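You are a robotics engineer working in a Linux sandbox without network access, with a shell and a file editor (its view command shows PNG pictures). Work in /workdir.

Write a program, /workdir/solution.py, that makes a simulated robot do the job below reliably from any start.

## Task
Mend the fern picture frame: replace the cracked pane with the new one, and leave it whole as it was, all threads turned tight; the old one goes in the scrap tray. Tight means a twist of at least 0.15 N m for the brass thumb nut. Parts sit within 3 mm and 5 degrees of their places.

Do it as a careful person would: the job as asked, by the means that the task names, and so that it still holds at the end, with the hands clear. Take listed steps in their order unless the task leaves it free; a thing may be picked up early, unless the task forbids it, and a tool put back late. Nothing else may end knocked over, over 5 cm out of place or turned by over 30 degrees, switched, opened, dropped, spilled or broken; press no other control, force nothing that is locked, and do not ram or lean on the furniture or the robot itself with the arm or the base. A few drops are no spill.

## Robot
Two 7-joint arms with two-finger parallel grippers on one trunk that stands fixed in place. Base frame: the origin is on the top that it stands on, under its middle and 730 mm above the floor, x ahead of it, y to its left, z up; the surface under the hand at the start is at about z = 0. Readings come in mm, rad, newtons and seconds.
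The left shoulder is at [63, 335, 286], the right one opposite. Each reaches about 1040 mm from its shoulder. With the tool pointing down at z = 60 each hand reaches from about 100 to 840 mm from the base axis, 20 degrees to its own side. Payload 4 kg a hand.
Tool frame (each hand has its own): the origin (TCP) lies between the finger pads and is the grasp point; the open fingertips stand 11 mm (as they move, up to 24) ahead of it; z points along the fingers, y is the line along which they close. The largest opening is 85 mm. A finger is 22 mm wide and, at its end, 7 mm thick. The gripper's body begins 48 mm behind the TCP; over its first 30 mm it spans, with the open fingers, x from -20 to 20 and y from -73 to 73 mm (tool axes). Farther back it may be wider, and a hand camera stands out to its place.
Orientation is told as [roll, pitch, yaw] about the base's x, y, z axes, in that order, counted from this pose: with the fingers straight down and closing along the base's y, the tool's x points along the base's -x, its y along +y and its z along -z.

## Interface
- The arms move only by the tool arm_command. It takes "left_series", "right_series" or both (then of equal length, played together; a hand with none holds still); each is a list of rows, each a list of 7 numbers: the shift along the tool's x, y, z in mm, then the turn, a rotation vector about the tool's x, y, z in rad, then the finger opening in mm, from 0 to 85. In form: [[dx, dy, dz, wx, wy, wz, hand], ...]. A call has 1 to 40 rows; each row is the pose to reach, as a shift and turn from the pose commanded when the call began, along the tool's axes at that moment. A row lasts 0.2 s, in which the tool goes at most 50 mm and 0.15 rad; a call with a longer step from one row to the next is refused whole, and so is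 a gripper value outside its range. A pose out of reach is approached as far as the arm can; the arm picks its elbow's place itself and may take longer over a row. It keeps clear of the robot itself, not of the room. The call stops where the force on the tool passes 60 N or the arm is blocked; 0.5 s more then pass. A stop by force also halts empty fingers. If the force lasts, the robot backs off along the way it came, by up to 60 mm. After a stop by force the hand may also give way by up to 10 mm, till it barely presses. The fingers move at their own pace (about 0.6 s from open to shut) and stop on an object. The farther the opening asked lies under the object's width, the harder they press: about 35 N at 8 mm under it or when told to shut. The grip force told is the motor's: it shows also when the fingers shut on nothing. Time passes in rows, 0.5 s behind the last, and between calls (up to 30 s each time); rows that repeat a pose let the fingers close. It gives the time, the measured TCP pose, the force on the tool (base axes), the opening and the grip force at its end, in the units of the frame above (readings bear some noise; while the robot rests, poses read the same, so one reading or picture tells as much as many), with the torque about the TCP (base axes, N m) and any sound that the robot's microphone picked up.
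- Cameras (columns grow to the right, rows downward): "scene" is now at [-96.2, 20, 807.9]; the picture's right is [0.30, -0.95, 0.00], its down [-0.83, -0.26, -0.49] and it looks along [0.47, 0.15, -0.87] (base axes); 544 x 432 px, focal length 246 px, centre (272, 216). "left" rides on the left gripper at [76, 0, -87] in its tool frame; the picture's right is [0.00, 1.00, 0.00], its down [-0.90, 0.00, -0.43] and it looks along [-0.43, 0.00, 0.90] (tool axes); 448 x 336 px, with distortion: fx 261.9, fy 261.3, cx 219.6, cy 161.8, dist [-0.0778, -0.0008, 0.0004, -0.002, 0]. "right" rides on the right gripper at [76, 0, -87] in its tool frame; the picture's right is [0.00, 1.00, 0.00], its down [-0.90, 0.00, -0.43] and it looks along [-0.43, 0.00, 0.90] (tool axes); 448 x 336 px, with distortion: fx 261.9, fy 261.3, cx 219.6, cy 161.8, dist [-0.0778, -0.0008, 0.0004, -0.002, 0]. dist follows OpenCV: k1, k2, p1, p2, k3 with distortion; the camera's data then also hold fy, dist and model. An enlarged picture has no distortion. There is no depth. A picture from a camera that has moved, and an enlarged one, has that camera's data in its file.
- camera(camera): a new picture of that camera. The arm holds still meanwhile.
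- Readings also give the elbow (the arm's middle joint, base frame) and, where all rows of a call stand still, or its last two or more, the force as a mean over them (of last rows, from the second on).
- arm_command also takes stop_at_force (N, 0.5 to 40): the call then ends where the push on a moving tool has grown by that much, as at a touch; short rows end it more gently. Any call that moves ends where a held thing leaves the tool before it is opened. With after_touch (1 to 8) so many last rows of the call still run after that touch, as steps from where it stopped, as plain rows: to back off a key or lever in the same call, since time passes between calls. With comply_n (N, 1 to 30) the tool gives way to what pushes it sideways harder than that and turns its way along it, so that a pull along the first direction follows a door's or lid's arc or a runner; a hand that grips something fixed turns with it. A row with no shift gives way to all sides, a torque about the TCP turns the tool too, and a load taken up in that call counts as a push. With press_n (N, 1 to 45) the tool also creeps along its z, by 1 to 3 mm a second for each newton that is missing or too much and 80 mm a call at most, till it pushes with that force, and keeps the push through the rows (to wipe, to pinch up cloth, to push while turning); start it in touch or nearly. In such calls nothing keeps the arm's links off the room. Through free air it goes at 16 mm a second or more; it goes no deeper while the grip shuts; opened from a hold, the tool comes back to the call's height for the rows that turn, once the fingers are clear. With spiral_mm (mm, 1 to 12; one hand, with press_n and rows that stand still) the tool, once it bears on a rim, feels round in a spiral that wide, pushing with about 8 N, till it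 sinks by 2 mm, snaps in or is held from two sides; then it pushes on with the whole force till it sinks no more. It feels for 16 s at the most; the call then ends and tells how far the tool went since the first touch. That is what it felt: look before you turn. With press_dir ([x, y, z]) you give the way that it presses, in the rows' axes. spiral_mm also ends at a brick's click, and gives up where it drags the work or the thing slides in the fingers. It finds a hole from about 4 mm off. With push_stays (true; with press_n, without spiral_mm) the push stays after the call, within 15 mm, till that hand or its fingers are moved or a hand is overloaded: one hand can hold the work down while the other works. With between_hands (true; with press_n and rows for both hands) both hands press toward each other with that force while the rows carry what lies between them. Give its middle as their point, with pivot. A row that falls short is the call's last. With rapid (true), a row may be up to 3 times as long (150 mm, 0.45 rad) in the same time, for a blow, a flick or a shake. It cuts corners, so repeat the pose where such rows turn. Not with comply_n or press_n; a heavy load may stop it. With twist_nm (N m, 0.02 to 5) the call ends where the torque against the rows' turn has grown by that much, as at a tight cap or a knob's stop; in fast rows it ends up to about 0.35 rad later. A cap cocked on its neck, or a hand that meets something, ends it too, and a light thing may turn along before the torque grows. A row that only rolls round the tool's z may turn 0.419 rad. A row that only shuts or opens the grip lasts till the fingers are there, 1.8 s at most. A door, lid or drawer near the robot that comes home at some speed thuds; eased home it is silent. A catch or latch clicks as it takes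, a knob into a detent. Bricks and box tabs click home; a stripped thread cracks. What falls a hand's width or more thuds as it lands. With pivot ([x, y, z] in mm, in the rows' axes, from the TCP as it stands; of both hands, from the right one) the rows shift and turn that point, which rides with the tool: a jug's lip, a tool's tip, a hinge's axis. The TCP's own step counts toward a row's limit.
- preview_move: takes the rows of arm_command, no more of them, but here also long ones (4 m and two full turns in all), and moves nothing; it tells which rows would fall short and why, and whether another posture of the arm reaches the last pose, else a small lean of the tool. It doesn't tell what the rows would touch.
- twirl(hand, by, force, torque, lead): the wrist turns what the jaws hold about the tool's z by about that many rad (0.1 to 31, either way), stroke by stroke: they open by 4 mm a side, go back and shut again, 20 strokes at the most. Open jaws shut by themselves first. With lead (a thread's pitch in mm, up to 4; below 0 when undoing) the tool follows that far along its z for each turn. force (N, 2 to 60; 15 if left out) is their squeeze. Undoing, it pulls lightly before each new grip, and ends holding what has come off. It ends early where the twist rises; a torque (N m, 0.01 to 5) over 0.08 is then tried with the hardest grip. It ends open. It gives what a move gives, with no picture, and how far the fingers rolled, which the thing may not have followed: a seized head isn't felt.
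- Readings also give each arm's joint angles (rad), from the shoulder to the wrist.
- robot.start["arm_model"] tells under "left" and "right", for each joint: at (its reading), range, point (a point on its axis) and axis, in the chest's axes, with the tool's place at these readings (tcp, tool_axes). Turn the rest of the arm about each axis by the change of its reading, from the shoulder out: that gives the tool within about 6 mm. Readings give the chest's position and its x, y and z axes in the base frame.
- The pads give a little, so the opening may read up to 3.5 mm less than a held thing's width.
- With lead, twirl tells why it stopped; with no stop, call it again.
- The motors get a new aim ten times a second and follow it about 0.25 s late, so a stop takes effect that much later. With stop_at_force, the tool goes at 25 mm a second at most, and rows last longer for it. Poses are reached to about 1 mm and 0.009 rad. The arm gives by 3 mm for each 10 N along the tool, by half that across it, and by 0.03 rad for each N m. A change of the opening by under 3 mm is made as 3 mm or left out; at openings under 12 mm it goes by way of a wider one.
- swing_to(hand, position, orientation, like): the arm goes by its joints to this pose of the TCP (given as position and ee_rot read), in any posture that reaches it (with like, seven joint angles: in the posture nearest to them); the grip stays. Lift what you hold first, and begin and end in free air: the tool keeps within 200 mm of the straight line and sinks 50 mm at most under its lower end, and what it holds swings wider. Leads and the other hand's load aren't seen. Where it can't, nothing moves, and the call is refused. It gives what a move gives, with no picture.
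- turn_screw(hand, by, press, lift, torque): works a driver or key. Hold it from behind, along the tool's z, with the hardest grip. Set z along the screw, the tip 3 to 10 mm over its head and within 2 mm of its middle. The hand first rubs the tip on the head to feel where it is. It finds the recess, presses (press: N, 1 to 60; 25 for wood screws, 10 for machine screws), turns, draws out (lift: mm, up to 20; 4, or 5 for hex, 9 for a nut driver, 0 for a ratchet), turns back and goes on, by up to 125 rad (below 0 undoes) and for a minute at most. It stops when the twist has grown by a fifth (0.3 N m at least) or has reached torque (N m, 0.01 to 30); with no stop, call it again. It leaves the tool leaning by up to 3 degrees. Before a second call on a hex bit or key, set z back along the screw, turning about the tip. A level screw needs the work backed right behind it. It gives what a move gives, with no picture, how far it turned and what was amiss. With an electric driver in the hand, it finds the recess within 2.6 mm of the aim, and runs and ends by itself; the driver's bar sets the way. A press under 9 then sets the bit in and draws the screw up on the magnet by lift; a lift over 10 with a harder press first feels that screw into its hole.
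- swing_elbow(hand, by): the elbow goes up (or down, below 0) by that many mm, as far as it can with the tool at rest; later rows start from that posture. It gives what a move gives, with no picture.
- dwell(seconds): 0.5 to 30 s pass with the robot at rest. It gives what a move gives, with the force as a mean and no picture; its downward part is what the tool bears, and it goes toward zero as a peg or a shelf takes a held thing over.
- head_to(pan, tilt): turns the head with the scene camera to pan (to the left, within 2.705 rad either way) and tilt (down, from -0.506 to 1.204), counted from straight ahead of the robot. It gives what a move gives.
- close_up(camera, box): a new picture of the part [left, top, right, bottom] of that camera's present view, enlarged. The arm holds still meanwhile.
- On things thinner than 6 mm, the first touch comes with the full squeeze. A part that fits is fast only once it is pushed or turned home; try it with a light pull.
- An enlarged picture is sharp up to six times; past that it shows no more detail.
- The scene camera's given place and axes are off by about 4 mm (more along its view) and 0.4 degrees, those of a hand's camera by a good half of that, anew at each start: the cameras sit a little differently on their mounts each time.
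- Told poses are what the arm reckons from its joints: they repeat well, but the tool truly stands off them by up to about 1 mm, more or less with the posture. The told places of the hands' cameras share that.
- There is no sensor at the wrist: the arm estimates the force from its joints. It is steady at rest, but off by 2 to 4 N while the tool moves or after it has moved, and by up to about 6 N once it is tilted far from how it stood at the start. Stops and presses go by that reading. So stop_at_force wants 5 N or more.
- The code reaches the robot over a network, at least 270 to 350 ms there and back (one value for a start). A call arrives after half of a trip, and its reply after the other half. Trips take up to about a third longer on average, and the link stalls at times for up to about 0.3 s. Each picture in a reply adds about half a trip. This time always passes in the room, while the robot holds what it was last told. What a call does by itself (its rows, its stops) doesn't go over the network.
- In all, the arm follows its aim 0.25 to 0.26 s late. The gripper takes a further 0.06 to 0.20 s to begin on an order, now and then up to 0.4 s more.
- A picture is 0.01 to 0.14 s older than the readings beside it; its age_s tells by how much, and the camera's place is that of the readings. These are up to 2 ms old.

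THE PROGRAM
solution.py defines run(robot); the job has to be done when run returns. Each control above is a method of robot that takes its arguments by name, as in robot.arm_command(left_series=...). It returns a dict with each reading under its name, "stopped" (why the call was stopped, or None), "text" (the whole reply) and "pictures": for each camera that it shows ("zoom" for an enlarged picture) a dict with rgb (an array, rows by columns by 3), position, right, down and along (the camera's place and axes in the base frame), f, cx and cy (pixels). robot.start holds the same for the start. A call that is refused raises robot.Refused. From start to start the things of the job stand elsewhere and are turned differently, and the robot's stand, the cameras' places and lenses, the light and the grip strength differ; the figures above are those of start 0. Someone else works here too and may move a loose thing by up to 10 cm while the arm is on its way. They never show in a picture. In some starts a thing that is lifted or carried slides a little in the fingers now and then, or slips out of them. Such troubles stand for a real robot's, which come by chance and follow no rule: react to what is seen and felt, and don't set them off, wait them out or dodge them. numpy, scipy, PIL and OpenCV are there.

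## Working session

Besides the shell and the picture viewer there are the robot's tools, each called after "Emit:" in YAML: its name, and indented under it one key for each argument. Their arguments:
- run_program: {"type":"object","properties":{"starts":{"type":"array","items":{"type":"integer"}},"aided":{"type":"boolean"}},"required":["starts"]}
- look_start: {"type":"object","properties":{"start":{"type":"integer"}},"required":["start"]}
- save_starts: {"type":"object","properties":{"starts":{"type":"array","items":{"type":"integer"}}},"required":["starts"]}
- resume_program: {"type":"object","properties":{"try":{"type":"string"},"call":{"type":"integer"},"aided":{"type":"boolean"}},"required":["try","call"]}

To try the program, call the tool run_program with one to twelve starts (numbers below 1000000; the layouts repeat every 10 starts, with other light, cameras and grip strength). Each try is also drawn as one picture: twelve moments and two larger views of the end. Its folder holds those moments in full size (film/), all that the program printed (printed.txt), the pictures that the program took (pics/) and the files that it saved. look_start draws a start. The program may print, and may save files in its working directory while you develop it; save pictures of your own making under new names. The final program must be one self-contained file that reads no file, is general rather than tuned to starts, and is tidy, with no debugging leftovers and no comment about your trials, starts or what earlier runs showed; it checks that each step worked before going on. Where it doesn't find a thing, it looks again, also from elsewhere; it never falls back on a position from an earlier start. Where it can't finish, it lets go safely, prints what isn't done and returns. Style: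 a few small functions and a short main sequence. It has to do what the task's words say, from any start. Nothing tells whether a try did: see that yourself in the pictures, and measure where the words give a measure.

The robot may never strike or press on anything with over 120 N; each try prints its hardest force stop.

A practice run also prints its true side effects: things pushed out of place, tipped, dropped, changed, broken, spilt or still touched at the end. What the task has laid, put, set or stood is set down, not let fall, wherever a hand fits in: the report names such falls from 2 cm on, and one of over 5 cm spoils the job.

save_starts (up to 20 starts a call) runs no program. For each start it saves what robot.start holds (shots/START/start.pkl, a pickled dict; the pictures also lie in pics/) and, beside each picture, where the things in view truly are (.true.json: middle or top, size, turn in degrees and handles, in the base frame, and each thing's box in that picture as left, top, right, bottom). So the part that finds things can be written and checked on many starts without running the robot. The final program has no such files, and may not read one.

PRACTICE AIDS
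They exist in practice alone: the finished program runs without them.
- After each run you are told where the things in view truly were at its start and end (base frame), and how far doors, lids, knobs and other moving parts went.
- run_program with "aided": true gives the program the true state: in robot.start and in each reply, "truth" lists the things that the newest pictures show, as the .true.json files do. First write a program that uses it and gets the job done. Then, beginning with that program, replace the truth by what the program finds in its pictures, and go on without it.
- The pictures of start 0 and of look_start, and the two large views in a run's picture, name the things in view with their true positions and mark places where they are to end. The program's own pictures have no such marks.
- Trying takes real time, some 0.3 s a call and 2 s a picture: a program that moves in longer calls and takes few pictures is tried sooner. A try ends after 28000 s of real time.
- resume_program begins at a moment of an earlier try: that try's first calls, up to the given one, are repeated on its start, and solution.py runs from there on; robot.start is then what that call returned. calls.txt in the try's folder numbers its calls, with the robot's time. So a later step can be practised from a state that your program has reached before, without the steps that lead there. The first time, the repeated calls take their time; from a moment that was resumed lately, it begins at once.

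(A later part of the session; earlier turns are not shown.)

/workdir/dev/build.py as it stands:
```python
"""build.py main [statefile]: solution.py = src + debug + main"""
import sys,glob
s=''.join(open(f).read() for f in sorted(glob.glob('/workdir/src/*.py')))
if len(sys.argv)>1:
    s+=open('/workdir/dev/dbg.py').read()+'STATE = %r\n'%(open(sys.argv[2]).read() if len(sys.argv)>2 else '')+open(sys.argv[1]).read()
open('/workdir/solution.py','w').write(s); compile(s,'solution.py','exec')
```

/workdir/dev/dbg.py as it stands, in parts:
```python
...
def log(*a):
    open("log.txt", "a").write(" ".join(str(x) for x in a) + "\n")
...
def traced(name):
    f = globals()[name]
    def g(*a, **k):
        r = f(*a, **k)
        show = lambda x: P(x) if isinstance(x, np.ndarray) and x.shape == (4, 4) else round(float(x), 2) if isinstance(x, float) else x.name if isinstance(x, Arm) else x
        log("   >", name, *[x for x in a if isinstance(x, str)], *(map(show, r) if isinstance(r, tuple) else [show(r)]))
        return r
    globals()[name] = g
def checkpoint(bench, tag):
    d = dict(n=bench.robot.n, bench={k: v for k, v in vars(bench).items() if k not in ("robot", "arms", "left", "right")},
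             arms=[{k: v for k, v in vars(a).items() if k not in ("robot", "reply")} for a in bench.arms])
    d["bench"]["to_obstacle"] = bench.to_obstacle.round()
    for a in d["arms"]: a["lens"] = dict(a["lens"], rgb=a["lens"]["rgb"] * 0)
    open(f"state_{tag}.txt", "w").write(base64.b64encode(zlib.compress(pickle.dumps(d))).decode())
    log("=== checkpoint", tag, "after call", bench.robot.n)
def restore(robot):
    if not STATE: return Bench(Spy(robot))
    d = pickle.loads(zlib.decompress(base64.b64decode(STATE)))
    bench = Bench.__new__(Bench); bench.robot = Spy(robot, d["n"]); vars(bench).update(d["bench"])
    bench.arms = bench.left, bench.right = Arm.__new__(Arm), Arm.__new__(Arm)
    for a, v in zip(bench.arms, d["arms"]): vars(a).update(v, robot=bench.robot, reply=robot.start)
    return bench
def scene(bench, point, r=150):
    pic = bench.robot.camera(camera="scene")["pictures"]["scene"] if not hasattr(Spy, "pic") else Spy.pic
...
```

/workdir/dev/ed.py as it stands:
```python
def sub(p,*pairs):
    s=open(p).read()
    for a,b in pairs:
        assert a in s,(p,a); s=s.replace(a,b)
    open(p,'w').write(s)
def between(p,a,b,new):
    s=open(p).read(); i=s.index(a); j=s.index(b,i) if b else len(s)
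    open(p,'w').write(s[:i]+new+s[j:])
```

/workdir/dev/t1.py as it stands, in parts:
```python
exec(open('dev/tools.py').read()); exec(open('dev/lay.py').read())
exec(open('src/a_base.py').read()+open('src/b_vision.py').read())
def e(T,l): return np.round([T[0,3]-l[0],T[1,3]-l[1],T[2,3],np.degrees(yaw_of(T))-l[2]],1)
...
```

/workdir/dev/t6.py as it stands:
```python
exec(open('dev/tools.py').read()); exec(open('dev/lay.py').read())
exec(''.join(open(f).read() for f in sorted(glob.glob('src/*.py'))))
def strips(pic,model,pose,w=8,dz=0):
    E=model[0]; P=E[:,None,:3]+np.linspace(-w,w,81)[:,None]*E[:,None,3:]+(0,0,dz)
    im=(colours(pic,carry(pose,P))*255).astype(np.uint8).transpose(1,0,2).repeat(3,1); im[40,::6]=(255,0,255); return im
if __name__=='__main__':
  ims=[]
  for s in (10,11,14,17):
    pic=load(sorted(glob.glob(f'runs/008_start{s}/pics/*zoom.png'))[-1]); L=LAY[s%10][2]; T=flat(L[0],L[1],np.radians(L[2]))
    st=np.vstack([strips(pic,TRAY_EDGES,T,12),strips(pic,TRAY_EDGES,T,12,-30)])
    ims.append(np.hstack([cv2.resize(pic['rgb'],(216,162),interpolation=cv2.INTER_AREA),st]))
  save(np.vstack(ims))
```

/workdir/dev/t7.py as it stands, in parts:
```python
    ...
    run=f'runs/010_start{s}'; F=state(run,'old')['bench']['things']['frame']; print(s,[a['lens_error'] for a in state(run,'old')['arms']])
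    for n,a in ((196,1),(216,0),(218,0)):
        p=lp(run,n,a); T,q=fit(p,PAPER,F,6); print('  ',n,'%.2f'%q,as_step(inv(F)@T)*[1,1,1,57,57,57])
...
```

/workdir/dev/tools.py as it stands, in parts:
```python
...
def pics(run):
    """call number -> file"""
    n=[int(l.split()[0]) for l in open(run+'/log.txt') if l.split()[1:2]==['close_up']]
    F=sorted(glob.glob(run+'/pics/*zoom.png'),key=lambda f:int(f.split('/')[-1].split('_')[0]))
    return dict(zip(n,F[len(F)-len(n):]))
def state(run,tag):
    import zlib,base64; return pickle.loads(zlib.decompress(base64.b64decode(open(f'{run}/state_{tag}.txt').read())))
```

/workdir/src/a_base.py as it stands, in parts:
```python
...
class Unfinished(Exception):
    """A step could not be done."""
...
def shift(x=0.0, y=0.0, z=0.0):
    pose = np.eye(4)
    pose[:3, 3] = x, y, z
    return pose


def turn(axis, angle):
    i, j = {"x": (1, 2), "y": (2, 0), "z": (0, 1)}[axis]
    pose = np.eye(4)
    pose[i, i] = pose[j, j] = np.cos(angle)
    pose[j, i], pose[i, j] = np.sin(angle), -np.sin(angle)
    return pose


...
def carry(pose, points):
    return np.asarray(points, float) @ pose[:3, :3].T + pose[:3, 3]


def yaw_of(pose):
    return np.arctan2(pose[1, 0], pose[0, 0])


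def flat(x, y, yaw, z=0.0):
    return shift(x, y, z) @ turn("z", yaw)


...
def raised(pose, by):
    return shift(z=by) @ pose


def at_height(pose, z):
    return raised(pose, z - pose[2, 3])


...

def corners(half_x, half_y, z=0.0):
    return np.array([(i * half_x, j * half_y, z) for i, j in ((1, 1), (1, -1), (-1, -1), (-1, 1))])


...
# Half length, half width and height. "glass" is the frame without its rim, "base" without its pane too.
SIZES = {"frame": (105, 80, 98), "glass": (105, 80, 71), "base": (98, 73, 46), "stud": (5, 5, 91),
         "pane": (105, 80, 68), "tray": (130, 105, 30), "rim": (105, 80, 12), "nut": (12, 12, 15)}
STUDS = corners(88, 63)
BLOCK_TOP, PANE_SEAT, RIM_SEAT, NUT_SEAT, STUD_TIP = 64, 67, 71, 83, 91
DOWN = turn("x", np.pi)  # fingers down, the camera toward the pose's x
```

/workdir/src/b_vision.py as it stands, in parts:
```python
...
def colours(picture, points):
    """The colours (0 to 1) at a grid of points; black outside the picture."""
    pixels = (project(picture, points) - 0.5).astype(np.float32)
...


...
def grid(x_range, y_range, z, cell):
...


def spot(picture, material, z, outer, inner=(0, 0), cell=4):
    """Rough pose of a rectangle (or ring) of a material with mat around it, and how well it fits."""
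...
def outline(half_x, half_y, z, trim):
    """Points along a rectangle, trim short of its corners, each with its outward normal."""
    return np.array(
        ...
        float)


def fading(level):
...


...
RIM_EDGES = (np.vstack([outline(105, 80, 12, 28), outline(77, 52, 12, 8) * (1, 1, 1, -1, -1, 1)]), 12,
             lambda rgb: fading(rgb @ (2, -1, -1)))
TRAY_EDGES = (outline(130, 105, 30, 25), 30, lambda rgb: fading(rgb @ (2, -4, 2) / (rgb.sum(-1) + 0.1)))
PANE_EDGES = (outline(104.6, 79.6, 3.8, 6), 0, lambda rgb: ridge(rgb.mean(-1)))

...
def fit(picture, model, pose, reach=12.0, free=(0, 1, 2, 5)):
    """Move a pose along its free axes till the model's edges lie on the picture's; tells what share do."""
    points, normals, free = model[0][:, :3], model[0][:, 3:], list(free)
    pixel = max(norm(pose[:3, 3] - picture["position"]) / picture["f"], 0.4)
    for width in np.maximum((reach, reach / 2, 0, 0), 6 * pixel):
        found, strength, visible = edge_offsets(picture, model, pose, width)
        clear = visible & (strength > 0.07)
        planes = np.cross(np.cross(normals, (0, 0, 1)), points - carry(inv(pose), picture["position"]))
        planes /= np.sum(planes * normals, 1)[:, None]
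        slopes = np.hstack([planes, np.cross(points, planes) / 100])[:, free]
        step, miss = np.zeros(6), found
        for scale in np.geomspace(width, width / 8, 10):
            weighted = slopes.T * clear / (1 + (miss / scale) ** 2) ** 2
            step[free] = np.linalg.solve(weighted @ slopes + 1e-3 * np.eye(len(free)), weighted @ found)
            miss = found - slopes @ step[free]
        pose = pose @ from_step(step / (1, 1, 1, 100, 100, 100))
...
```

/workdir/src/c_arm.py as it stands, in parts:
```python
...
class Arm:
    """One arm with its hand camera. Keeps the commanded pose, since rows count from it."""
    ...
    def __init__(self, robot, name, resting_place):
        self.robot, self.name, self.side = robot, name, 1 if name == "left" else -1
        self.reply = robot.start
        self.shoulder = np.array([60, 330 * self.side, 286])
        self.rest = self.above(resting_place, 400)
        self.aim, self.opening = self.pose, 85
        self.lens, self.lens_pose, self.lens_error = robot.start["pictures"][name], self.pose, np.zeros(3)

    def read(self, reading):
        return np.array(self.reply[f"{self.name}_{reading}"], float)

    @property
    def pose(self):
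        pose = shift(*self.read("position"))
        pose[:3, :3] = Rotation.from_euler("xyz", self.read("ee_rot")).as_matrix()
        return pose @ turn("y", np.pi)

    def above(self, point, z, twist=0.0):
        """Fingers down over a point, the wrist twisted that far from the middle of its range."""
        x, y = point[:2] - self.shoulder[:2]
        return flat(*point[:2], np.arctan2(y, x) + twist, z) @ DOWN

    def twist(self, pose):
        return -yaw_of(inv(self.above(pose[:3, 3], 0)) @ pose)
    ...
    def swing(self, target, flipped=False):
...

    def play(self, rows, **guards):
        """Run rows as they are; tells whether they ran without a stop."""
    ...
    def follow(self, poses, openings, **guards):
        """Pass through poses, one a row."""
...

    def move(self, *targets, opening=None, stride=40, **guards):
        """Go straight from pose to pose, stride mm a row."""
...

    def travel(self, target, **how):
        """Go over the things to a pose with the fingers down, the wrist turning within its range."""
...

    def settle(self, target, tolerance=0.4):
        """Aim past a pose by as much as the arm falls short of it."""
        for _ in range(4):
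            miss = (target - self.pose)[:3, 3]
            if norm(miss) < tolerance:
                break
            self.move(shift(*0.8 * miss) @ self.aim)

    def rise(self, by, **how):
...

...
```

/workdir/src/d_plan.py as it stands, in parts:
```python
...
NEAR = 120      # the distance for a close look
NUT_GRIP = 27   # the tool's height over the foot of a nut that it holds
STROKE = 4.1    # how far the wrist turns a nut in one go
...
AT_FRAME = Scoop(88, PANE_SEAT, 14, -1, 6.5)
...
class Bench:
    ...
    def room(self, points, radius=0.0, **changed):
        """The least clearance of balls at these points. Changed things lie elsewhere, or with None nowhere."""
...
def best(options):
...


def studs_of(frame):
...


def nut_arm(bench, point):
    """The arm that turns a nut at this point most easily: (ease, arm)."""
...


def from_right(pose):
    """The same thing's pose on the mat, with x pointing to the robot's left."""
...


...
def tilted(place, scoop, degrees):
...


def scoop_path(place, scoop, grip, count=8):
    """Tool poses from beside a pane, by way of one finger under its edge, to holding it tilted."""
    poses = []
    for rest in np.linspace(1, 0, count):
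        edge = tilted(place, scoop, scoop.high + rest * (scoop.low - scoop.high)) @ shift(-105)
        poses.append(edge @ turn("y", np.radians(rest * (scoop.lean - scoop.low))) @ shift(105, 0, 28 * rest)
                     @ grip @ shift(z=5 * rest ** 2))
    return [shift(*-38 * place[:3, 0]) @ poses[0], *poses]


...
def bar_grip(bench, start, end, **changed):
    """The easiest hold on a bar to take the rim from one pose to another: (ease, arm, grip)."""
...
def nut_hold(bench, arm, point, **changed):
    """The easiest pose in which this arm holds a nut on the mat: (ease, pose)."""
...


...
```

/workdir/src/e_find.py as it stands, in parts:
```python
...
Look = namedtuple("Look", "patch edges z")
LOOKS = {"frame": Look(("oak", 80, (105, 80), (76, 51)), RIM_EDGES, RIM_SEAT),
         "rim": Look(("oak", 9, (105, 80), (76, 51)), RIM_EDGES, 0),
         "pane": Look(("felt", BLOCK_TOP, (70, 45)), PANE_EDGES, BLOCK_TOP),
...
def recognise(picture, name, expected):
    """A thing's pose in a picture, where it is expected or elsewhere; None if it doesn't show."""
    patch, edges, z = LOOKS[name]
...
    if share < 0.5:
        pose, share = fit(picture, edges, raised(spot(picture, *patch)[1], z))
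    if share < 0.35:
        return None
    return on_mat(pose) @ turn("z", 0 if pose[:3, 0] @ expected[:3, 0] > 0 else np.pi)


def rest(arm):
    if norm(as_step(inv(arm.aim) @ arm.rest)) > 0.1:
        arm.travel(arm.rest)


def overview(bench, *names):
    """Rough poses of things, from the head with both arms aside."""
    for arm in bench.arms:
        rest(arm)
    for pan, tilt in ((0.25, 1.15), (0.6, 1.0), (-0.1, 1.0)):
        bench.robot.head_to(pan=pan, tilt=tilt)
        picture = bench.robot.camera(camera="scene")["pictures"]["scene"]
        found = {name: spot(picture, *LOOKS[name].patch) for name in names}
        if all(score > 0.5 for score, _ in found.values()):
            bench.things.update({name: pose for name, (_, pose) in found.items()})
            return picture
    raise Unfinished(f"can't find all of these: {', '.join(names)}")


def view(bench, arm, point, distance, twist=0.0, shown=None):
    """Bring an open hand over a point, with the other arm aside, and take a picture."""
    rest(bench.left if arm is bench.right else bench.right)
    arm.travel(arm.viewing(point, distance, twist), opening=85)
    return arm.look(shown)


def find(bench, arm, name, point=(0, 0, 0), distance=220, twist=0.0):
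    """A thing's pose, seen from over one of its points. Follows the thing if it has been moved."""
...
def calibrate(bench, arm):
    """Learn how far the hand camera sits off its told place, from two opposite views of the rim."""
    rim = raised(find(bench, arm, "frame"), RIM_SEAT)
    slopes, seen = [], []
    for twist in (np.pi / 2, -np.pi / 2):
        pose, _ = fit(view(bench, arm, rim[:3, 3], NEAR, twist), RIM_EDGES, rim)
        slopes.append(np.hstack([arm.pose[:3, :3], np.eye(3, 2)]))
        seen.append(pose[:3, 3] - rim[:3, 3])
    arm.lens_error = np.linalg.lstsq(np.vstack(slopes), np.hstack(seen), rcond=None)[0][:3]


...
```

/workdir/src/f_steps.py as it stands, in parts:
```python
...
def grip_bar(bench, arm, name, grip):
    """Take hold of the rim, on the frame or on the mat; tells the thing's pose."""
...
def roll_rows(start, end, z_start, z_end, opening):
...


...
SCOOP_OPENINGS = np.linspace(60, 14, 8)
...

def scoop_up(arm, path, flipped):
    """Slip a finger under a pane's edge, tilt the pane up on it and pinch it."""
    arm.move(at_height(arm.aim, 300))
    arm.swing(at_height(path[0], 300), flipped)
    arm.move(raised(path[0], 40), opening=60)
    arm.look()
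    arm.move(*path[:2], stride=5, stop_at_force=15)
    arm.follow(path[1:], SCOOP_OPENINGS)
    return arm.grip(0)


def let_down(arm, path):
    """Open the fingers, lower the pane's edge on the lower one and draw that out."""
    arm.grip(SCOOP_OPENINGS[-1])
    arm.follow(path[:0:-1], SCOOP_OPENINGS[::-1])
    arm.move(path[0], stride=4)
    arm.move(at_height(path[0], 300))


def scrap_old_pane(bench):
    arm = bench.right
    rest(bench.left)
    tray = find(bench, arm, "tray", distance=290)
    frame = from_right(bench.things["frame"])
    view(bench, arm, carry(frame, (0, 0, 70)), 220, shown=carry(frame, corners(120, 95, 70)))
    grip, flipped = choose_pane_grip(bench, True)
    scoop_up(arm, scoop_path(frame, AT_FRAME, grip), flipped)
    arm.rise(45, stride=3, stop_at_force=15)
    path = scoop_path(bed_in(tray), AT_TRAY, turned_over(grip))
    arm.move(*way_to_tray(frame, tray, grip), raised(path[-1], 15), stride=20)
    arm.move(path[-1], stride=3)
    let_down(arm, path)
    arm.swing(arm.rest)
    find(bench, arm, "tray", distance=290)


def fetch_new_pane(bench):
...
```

View /workdir/m.png

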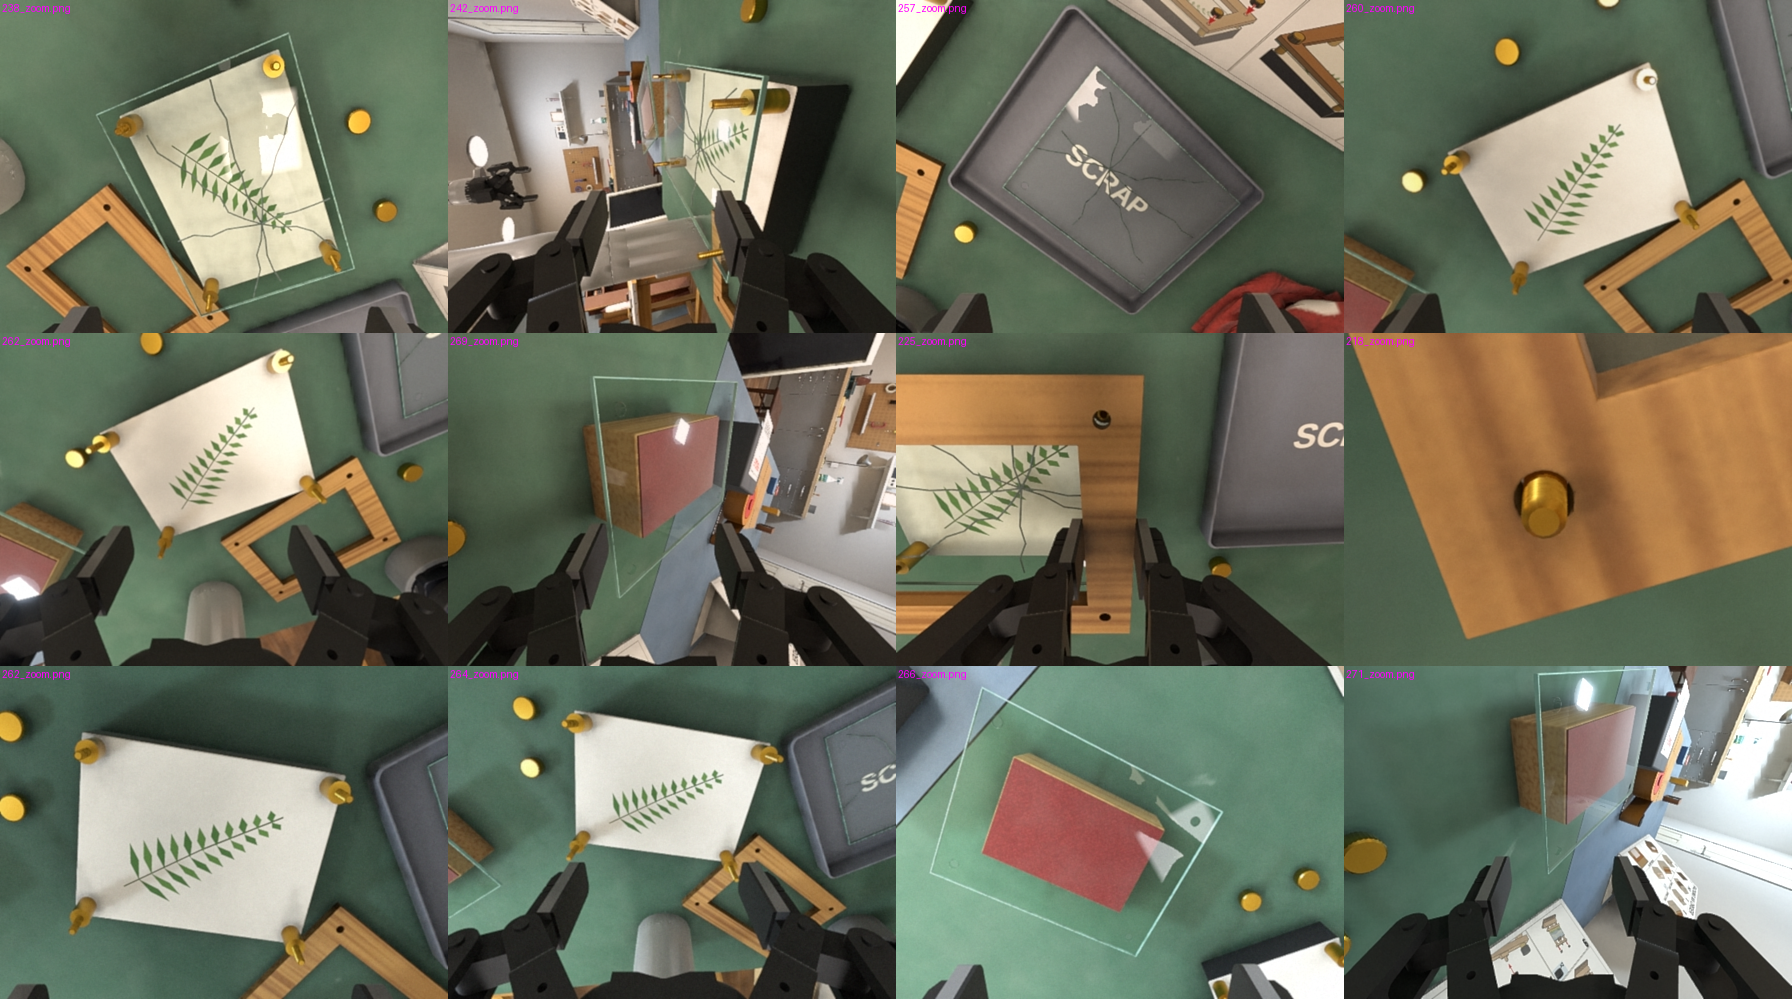

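```bash
cd /workdir; echo "import os; os.path.exists('/workdir/m.png') and os.remove('/workdir/m.png')" >> dev/tools.py; python - <<'EOF'
exec(open('dev/ed.py').read())
sub('dev/t7.py',("for n,a in ((196,1),(216,0),(218,0)):","n0=[n for n in pics(run) if n>state(run,'rim')['n']][1]\n    for n,a in ((n0,1),(216,0),(218,0)):"),("n==196","n==n0"))
EOF
python dev/t7.py
```

```text
10 [array([-1.9 ,  0.02, -1.87]), array([-0.68, -1.95,  4.82])]
   195 1.00 [-0.32  0.9  -4.77  0.    0.   -0.05]
     pane 0.51 [ 0.33 -0.03  0.    0.    0.   -0.15]
     pane 1.00 [ 0.24 -0.08  4.13  0.21  0.08  0.02]
   216 1.00 [-0.8  -0.22 -5.18  0.    0.   -0.11]
   218 1.00 [-0.42 -0.22 -4.89  0.    0.   -0.13]
14 [array([-0.05, -2.82,  1.08]), array([-1.21, -2.44, -3.35])]
   196 1.00 [-0.02  0.43 -4.75  0.    0.    0.01]
     pane 0.51 [ 0.35 -0.62  0.    0.    0.    0.01]
     pane 0.98 [ 0.25 -0.09  4.26  0.33  0.22 -0.05]
   216 1.00 [ 0.24 -0.11 -4.25  0.    0.    0.19]
   218 1.00 [ 0.2  -0.64 -4.3   0.    0.    0.16]
17 [array([-4.37, -0.69,  2.8 ]), array([-5.45,  0.52,  2.56])]
   195 1.00 [-0.49 -0.   -4.91  0.    0.   -0.01]
     pane 0.50 [ 0.63 -0.76  0.    0.    0.    0.05]
     pane 0.99 [ 0.28 -0.05  4.29  0.02  0.33  0.04]
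   216 1.00 [-0.01  0.83 -5.11  0.    0.   -0.24]
   218 1.00 [-0.43  0.38 -4.9   0.    0.   -0.26]
```

View /workdir/m.png

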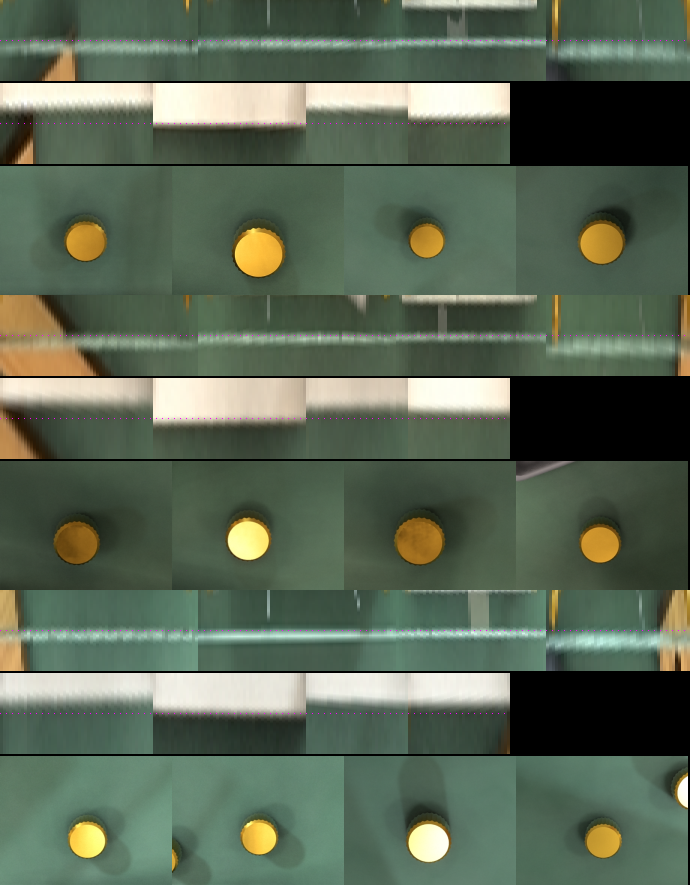

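```bash
cd /workdir; python - <<'EOF'
exec(open('dev/ed.py').read())
sub('src/a_base.py',('"base": (98, 73, 46)','"base": (98, 73, 42)'),('def corners(','''def tilt_between(a, b):
    """The angle between two poses' z axes, in degrees."""
    return np.degrees(np.arccos(np.clip(a[:3, 2] @ b[:3, 2], -1, 1)))


def corners('''))
sub('src/b_vision.py',('PANE_EDGES = ','PAPER_EDGES = (outline(98, 73, 41.6, 22), 0, lambda rgb: fading(rgb[..., 2]))\nPANE_EDGES = '),
 ('''            "grey":''','''            "paper": (saturation < 0.25) & (value > 0.7),
            "grey":'''))
open('src/b_vision.py','a').write('''

def nuts_seen(picture, around, reach):
    """The middles of the brass discs that stand on the mat within reach of a point, nearest first."""
    cell = min(reach / 150, 1.0)
    points = grid((-reach, reach), (-reach, reach), 14.5, cell) + (*around[:2], 0)
    red, green, blue = cv2.split(colours(picture, points))
    labels, count = ndimage.label(ndimage.binary_opening((red > 0.95 * green) & (red > 0.2)))
    found = []
    for label, box in enumerate(ndimage.find_objects(labels), 1):
        blob = points[box][labels[box] == label]
        middle = blob.mean(0)
        if 280 < len(blob) * cell ** 2 < 560 and norm(blob - middle, axis=1).max() < 15:
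            found.append(middle * (1, 1, 0))
    return sorted(found, key=lambda middle: norm(middle - around))
''')
sub('src/c_arm.py',('''    def above(''','''    @property
    def loaded(self):
        return self.read("finger_force") > 10 and self.read("grip_width") > 1.5

    def above('''))
sub('src/d_plan.py',("    return [shift(*-38 * place[:3, 0]) @ poses[0], *poses]","    beside = shift(*-20 * place[:3, 0]) @ poses[0]\n    return [beside @ shift(z=-22), beside, *poses]"))
sub('src/e_find.py',('''         "rim": Look(''','''         "base": Look(("paper", 42, (98, 73)), PAPER_EDGES, 0),
         "rim": Look('''),('''    pose, share = fit(picture, edges, expected)
    if share < 0.5:
        pose, share = fit(picture, edges, raised(spot(picture, *patch)[1], z))
    if share < 0.35:
''','''    share, pose = fit(picture, edges, expected)
    if share < 0.85:
        share, pose = best([(share, pose), fit(picture, edges, raised(spot(picture, *patch)[1], z))])
    if share < 0.6:
'''),("pose, _ = fit(","_, pose = fit("),("twist), opening=85)","twist), opening=None if arm.loaded else 85)"))
sub('src/b_vision.py',("return pose, np.sum(clear & (np.abs(miss) < 1.2 * pixel)) / max(visible.sum(), len(points) / 4)","return np.sum(clear & (np.abs(miss) < 1.2 * pixel)) / max(visible.sum(), len(points) / 4), pose"),("; tells what share do.",": (share that do, pose)."))
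sub('src/f_steps.py',("*path[:2], stride=5","*path[:3], stride=5"),("arm.follow(path[1:]","arm.follow(path[2:]"),("path[:0:-1]","path[:1:-1]"),("arm.move(path[0], stride=4)","arm.move(*path[1::-1], stride=4)"))
open('src/f_steps.py','a').write('''

def lower_on_studs(arm, watcher, edges, grip, seat):
    """Line a held plate's holes up with the studs by sight and let it down. Tells the grip as seen, or None."""
    def seen():
        expected = arm.pose @ inv(grip)
        share, pose = fit(watcher.look(carry(expected, corners(120, 95))), edges, expected, 8, range(6))
        return pose if share > 0.4 else expected

    for _ in range(4):
        for _ in range(2):
            grip = inv(seen()) @ arm.pose
            arm.move(raised(seat, 30) @ grip, stride=5)
            arm.settle(arm.aim)
        hover = arm.aim
        if (arm.rise(-17, stride=2, stop_at_force=10) and tilt_between(seen(), seat) < 1.5
                and (arm.rise(-13, stride=2, stop_at_force=10) or (arm.pose - seat @ grip)[2, 3] < 1.5)):
            return grip
        arm.move(hover, stride=3)
    return None


def fit_new_pane(bench):
    grip = fetch_new_pane(bench)
    frame, watcher = from_right(bench.things["frame"]), bench.left
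    watcher.travel(frame @ shift(-10, 0, 325) @ turn("z", np.pi) @ DOWN)
    frame = bench.things["frame"] = recognise(watcher.look(carry(frame, corners(120, 95, 42))), "base", bench.things["frame"])
    frame = from_right(frame)
    grip = lower_on_studs(bench.right, watcher, PANE_EDGES, grip, tilted(frame, AT_FRAME, AT_FRAME.high))
    if grip is None:
        raise Unfinished("the new pane does not go on the studs")
    rest(watcher)
    let_down(bench.right, scoop_path(frame, AT_FRAME, grip))
    bench.right.swing(bench.right.rest)


def fit_rim(bench):
    frame = bench.things["frame"]
    _, arm, grip = bar_grip(bench, raised(frame, RIM_SEAT), bench.things["rim"], glass=frame, **studs_of(frame))
    picture = view(bench, arm, carry(frame, (0, 0, 60)), NEAR + 30, arm.twist(frame @ grip))
    frame = bench.things["frame"] = recognise(picture, "base", frame)
    fit(picture, PANE_EDGES, raised(frame, PANE_SEAT), 8, range(6))
    grip_bar(bench, arm, "rim", grip)
    arm.travel(raised(frame, RIM_SEAT + 35) @ grip, stride=20)
    if lower_on_studs(arm, arm, RIM_EDGES, grip, raised(frame, RIM_SEAT)) is None:
        raise Unfinished("the rim does not go on the studs")
    arm.grip(44)
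    del bench.things["rim"]


def fetch_nut(bench, arm, k):
    point = bench.things.pop(f"nut {k}")[:3, 3]
    twist = arm.twist(nut_hold(bench, arm, point)[1])
    point = nuts_seen(view(bench, arm, point, NEAR, twist, point + corners(30, 30)), point, 30)[0]
    hold = arm.above(point, NUT_GRIP, twist)
    arm.move(raised(hold, 20), opening=36)
    arm.move(hold, stride=5, stop_at_force=12)
    arm.settle(hold)
    arm.grip(14)


def start_nut(bench, arm, k):
    point = carry(find(bench, arm, "frame", STUDS[k], NEAR, STROKE / 2), STUDS[k])
    arm.move(arm.above(point, STUD_TIP + NUT_GRIP + 5, STROKE / 2))
    arm.settle(arm.aim)
    arm.rise(-8, stride=1.5)
''')
sub('dev/dbg.py',("def checkpoint(",'''_look = Arm.look
def look(s, *a):
    p = _look(s, *a); pickle.dump(p, open(f"p{s.robot.n}.pkl", "wb")); return p
Arm.look = look
def checkpoint('''))
EOF
cat > dev/m2.py <<'EOF'
for n in ("fit","spot","choose_pane_grip","nuts_seen"): traced(n)
def run(robot):
    try: main(robot)
    except Exception as e: log(traceback.format_exc()); print(repr(e))
def nut(bench,arm):
    log("   nut",[(t['centre'],t['yaw'],t['tilt']) for t in bench.robot.last.get('truth',[]) if t['name']=='brass thumb nut' and norm(np.array(t['centre'][:2])-arm.pose[:2,3])<30])
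def main(robot):
    bench = restore(robot)
    fit_new_pane(bench); checkpoint(bench,"new")
    fit_rim(bench); checkpoint(bench,"rim2")
    lead=STROKE/2/np.pi
    for k in range(2):
        _, arm = nut_arm(bench, carry(bench.things["frame"], STUDS[k]))
        fetch_nut(bench,arm,k); start_nut(bench,arm,k); nut(bench,arm)
        arm.play(roll_rows(0,STROKE,0,lead,14)); nut(bench,arm)
        low=arm.aim
        arm.rise(6); nut(bench,arm)
        if arm.read("ft_force")[2]>-4: return
        arm.move(raised(low,2))
        for i in range(8 if k==0 else 12):
            arm.play(roll_rows(0,arm.twist(arm.aim)-STROKE/2,0,0,32)); arm.grip(14)
            ok=arm.play(roll_rows(0,STROKE,0,lead,14),twist_nm=.3); nut(bench,arm)
            if not ok: break
        if k==0:
          for i in range(3):
            arm.play(roll_rows(0,arm.twist(arm.aim)-STROKE/2,0,0,32)); arm.grip(14)
            if not arm.play([[0,0,lead*j/40,0,0,STROKE*j/40,14] for j in range(1,41)],twist_nm=.3): break
          nut(bench,arm)
        for j in range(5):
            arm.play([[0,0,0,0,0,.04,14]]*3); nut(bench,arm)
        arm.grip(36)
EOF
python dev/build.py dev/m2.py runs/010_start14/state_old.txt
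```

```text
(no output)
```

Emit:
resume_program:
  try: "010_start14"
  call: 213
  aided: true

```text
start 14: the program ran to its end; ended at 741 s after 13 calls; force stops 0; side effects: so pane is still touched; picture: runs/011_start14/film.png
truly, at the start (base frame, mm): fern picture middle [200.0, 172.0, 46.0], turned -104.0 degrees; new pane middle [281.0, 525.0, 66.0], turned -61.0 degrees; oak rim middle [200.0, 172.0, 77.0], turned -104.0 degrees; brass thumb nut middle [159.0, 272.0, 90.0], turned -104.0 degrees; brass thumb nut middle [118.0, 101.0, 90.0], turned -104.0 degrees; brass thumb nut middle [282.0, 242.0, 90.0], turned -104.0 degrees; brass thumb nut middle [240.0, 71.0, 90.0], turned -104.0 degrees; cracked pane middle [200.0, 172.0, 69.0], turned -104.0 degrees; scrap top [321.0, -101.0, 4.0], turned -90.0 degrees; felted block middle [281.0, 525.0, 32.0], turned -61.0 degrees; scrap tray middle [321.0, -101.0, 15.0], turned -90.0 degrees; easel leaflet middle [637.0, 431.0, 133.0], turned -90.0 degrees; glazing leaflet middle [586.0, -143.0, 133.0], turned -77.0 degrees; shipping label middle [183.0, 761.0, 75.0], turned -90.0 degrees; label feeder middle [209.0, 761.0, 38.0], turned -90.0 degrees
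truly, at the end (base frame, mm): fern picture middle [302.0, 215.0, 46.0], turned -93.0 degrees; new pane middle [301.0, 225.0, 115.0], turned -93.0 degrees; oak rim middle [121.0, 145.0, 6.0], turned -78.0 degrees; brass thumb nut middle [431.0, 220.0, 8.0], turned -110.0 degrees; brass thumb nut middle [170.0, 0.0, 8.0], turned -143.0 degrees; brass thumb nut middle [370.0, 369.0, 8.0], turned 43.0 degrees; cracked pane middle [322.0, -107.0, 6.0], turned 90.0 degrees; scrap top [322.0, -85.0, 4.0], turned -90.0 degrees; scrap tray middle [322.0, -85.0, 15.0], turned -90.0 degrees; glazing leaflet middle [586.0, -143.0, 133.0], turned -77.0 degrees; felted block middle [281.0, 525.0, 32.0], turned -61.0 degrees
Unfinished('the left arm did not get through')
```

```bash
cd /workdir; cat > lg <<'EOF'
#!/bin/bash
# lg run [from-pattern] [width]
sed -n "/${2:-.}/,\$p" runs/${1/_/_*}/log.txt | grep -v "^[0-9]* close_up\|^  File\|^    [a-z~ ]" | cut -c1-${3:-190}
EOF
chmod +x lg; ./lg 011_14 . 400
```

```text
214 arm_c r 7 t 698.1 [380.2,-300.2,399.6] [0.4,-0.4,-2.1] [0.04,-0.11,-0.08] 85.2 0.0 [ 0.1  0.  -0.   1.5 -0.   1.6  0. ]  
215 arm_c l 8 t 700.6 [299.7,543.5,285.0] [1.4,1.0,-0.9] [-0.21,0.22,-0.19] 84.8 0.1 [ 1.4 -0.1  2.1  1.9  0.1  1.2 -0. ]  
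   > fit 1.0 [280.38 524.98  63.87   0.     0.   119.43]
217 arm_c l 8 t 703.8 [60.6,679.6,400.4] [1.3,1.1,-0.3] [-0.19,0.05,-0.32] 84.8 0.0 [ 1.  -0.1  2.6  1.5  0.   1.6  0. ]  
   > choose_pane_grip [-104.    0.    2.   90.    0.   90.] True
218 arm_c r 3 t 706.0 [379.8,-299.7,299.9] [-0.7,1.0,-1.1] [-0.13,-0.3,-0.17] 85.2 0.0 [ 0.1  0.1 -0.   1.8 -0.   1.3  0. ]  
219 swing r 0 t 715.6 [339.2,420.2,300.3] [1.2,1.2,-1.8] [-0.04,0.04,0.08] 85.2 0.0 [ 0.9  1.   0.   0.7  2.2 -1.2 -0.2]  
220 arm_c r 5 t 717.6 [340.1,419.7,134.6] [2.9,-0.4,-2.2] [0.22,0.12,0.08] 60.4 0.0 [ 0.9  1.2 -0.   0.9  2.1 -1.   0.2]  
222 arm_c r 17 stop_at_force=15 t 722.4 [320.9,452.7,81.1] [4.2,0.5,-1.4] [0.27,0.03,0.2] 60.4 0.0 [ 1.   1.3 -0.   0.8  2.1 -0.9  0.2]  
223 arm_c r 8 t 725.1 [325.3,446.3,131.5] [2.1,0.3,-4.3] [0.36,0.07,-0.12] 14.4 0.2 [ 0.8  1.3 -0.2  0.9  1.9 -0.9  0.4]  
224 arm_c r 1 t 726.6 [325.2,446.3,131.0] [2.1,0.4,-3.8] [0.36,0.13,-0.14] 4.0 29.5 [ 0.8  1.3 -0.2  0.9  1.9 -0.9  0.4]  
225 arm_c r 33 t 734.1 [295.9,112.3,130.5] [-0.2,2.9,-2.7] [-0.11,-0.24,-0.27] 4.0 30.0 [ 0.4  1.2 -0.2  2.4  1.  -1.5  2. ]  
226 arm_c l 24 t 740.4 [275.1,256.1,333.2] [2.8,-0.2,0.1] [0.09,0.35,-0.01] 84.8 0.0 [ 1.3  1.   2.6  2.  -0.6  2.1 -3.1]  ['left hand out of reach, approached as far as the arm can: row 22 (row 22: joint 6, 7 at its end (1 is at the shoulder); short by 13.0 mm and 0.07 rad)']
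Traceback (most recent call last):
<run_path>.Unfinished: the left arm did not get through
```

```bash
cd /workdir; python - <<'EOF'
exec(open('dev/ed.py').read())
between('src/e_find.py','def rest(','def overview(','')
sub('src/c_arm.py',('''    def settle(''','''    def facing(self, point):
        """The resting pose, swung round toward a point as far as the trunk leaves room."""
        heading = self.side * max(self.side * yaw_of(self.above(point, 0)), -0.9)
        return flat(*self.shoulder[:2], heading, 400) @ shift(340) @ DOWN

    def stand_by(self):
        if not self.resting:
            self.travel(self.facing(self.aim[:3, 3]))
            self.swing(self.rest)

    def come_out(self, point):
        if self.resting:
            self.swing(self.facing(point))

    def settle('''),('''    def above(''','''    @property
    def resting(self):
        return self.aim is self.rest

    def above('''),("self.rest = self.above(resting_place, 400)","self.rest = self.facing(np.array(resting_place))"))
s=open('src/e_find.py').read().replace("rest(arm)","arm.stand_by()").replace("rest(bench.left if arm is bench.right else bench.right)","(bench.left if arm is bench.right else bench.right).stand_by()\n    arm.come_out(point)"); open('src/e_find.py','w').write(s)
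s=open('src/f_steps.py').read().replace("rest(bench.left)","bench.left.stand_by()").replace("rest(watcher)","watcher.stand_by()")
s=s.replace('''    watcher.travel(frame @ shift(-10, 0, 325) @ turn("z", np.pi) @ DOWN)
''','''    watcher.come_out(frame[:3, 3])
    watcher.travel(min((frame @ turn("z", yaw) @ shift(10, 0, 325) @ DOWN for yaw in (0, np.pi)),
                       key=lambda pose: abs(watcher.twist(pose))))
''')
open('src/f_steps.py','w').write(s)
sub('dev/dbg.py',("    return bench\n","    for a in bench.arms:\n        if np.allclose(a.aim, a.rest, atol=.2): a.aim = a.rest\n    return bench\n"))
sub('dev/m2.py',("def main(robot):\n",'''def scoop_up(arm, path, flipped):
    def tr():
        t=[t for t in arm.robot.last['truth'] if t['name']=='new pane']
        if t: log('   pane',t[0]['centre'],t[0]['tilt'],carry(inv(arm.pose),t[0]['centre']))
    arm.move(at_height(arm.aim, 300))
    arm.swing(at_height(path[0], 300), flipped)
    arm.move(raised(path[0], 40), opening=60); arm.look()
    arm.move(*path[:3], stride=5, stop_at_force=15); tr()
    for p,o in zip(path[3:],SCOOP_OPENINGS[1:]): arm.follow([p],o); tr()
    arm.grip(0); tr()
def main(robot):
'''))
EOF
python dev/build.py dev/m2.py runs/010_start14/state_old.txt
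```

```text
(no output)
```

Emit:
resume_program:
  try: "010_start14"
  call: 213
  aided: true

```text
start 14: the program ran to its end; ended at 1113 s after 157 calls; force stops 0; side effects: none; picture: runs/012_start14/film.png
truly, at the start (base frame, mm): fern picture middle [200.0, 172.0, 46.0], turned -104.0 degrees; new pane middle [281.0, 525.0, 66.0], turned -61.0 degrees; oak rim middle [200.0, 172.0, 77.0], turned -104.0 degrees; brass thumb nut middle [159.0, 272.0, 90.0], turned -104.0 degrees; brass thumb nut middle [118.0, 101.0, 90.0], turned -104.0 degrees; brass thumb nut middle [282.0, 242.0, 90.0], turned -104.0 degrees; brass thumb nut middle [240.0, 71.0, 90.0], turned -104.0 degrees; cracked pane middle [200.0, 172.0, 69.0], turned -104.0 degrees; scrap top [321.0, -101.0, 4.0], turned -90.0 degrees; felted block middle [281.0, 525.0, 32.0], turned -61.0 degrees; scrap tray middle [321.0, -101.0, 15.0], turned -90.0 degrees; easel leaflet middle [637.0, 431.0, 133.0], turned -90.0 degrees; glazing leaflet middle [586.0, -143.0, 133.0], turned -77.0 degrees; shipping label middle [183.0, 761.0, 75.0], turned -90.0 degrees; label feeder middle [209.0, 761.0, 38.0], turned -90.0 degrees
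truly, at the end (base frame, mm): fern picture middle [301.0, 217.0, 46.0], turned -93.0 degrees; new pane middle [302.0, 217.0, 69.0], turned -93.0 degrees; oak rim middle [301.0, 218.0, 77.0], turned -93.0 degrees; brass thumb nut middle [243.0, 308.0, 90.0], turned 61.0 degrees; brass thumb nut middle [170.0, 0.0, 8.0], turned -143.0 degrees; brass thumb nut middle [368.0, 302.0, 90.0], turned 42.0 degrees; brass thumb nut middle [432.0, 120.0, 8.0], turned -84.0 degrees; cracked pane middle [322.0, -107.0, 6.0], turned 90.0 degrees; scrap top [322.0, -85.0, 4.0], turned -90.0 degrees; felted block middle [281.0, 525.0, 32.0], turned -61.0 degrees; easel leaflet middle [637.0, 431.0, 133.0], turned -90.0 degrees; red team shirt middle [316.0, -389.0, 35.0], its own corners (two of the hem, then the upper outer ends) [[236.0, -383.0, 2.0], [315.0, -363.0, 1.0], [334.0, -487.0, 1.0], [256.0, -316.0, 3.0]], the middle of its top edge [408.0, -441.0, 2.0], 18% lying open; scrap tray middle [322.0, -85.0, 15.0], turned -90.0 degrees; glazing leaflet middle [586.0, -143.0, 133.0], turned -77.0 degrees
```

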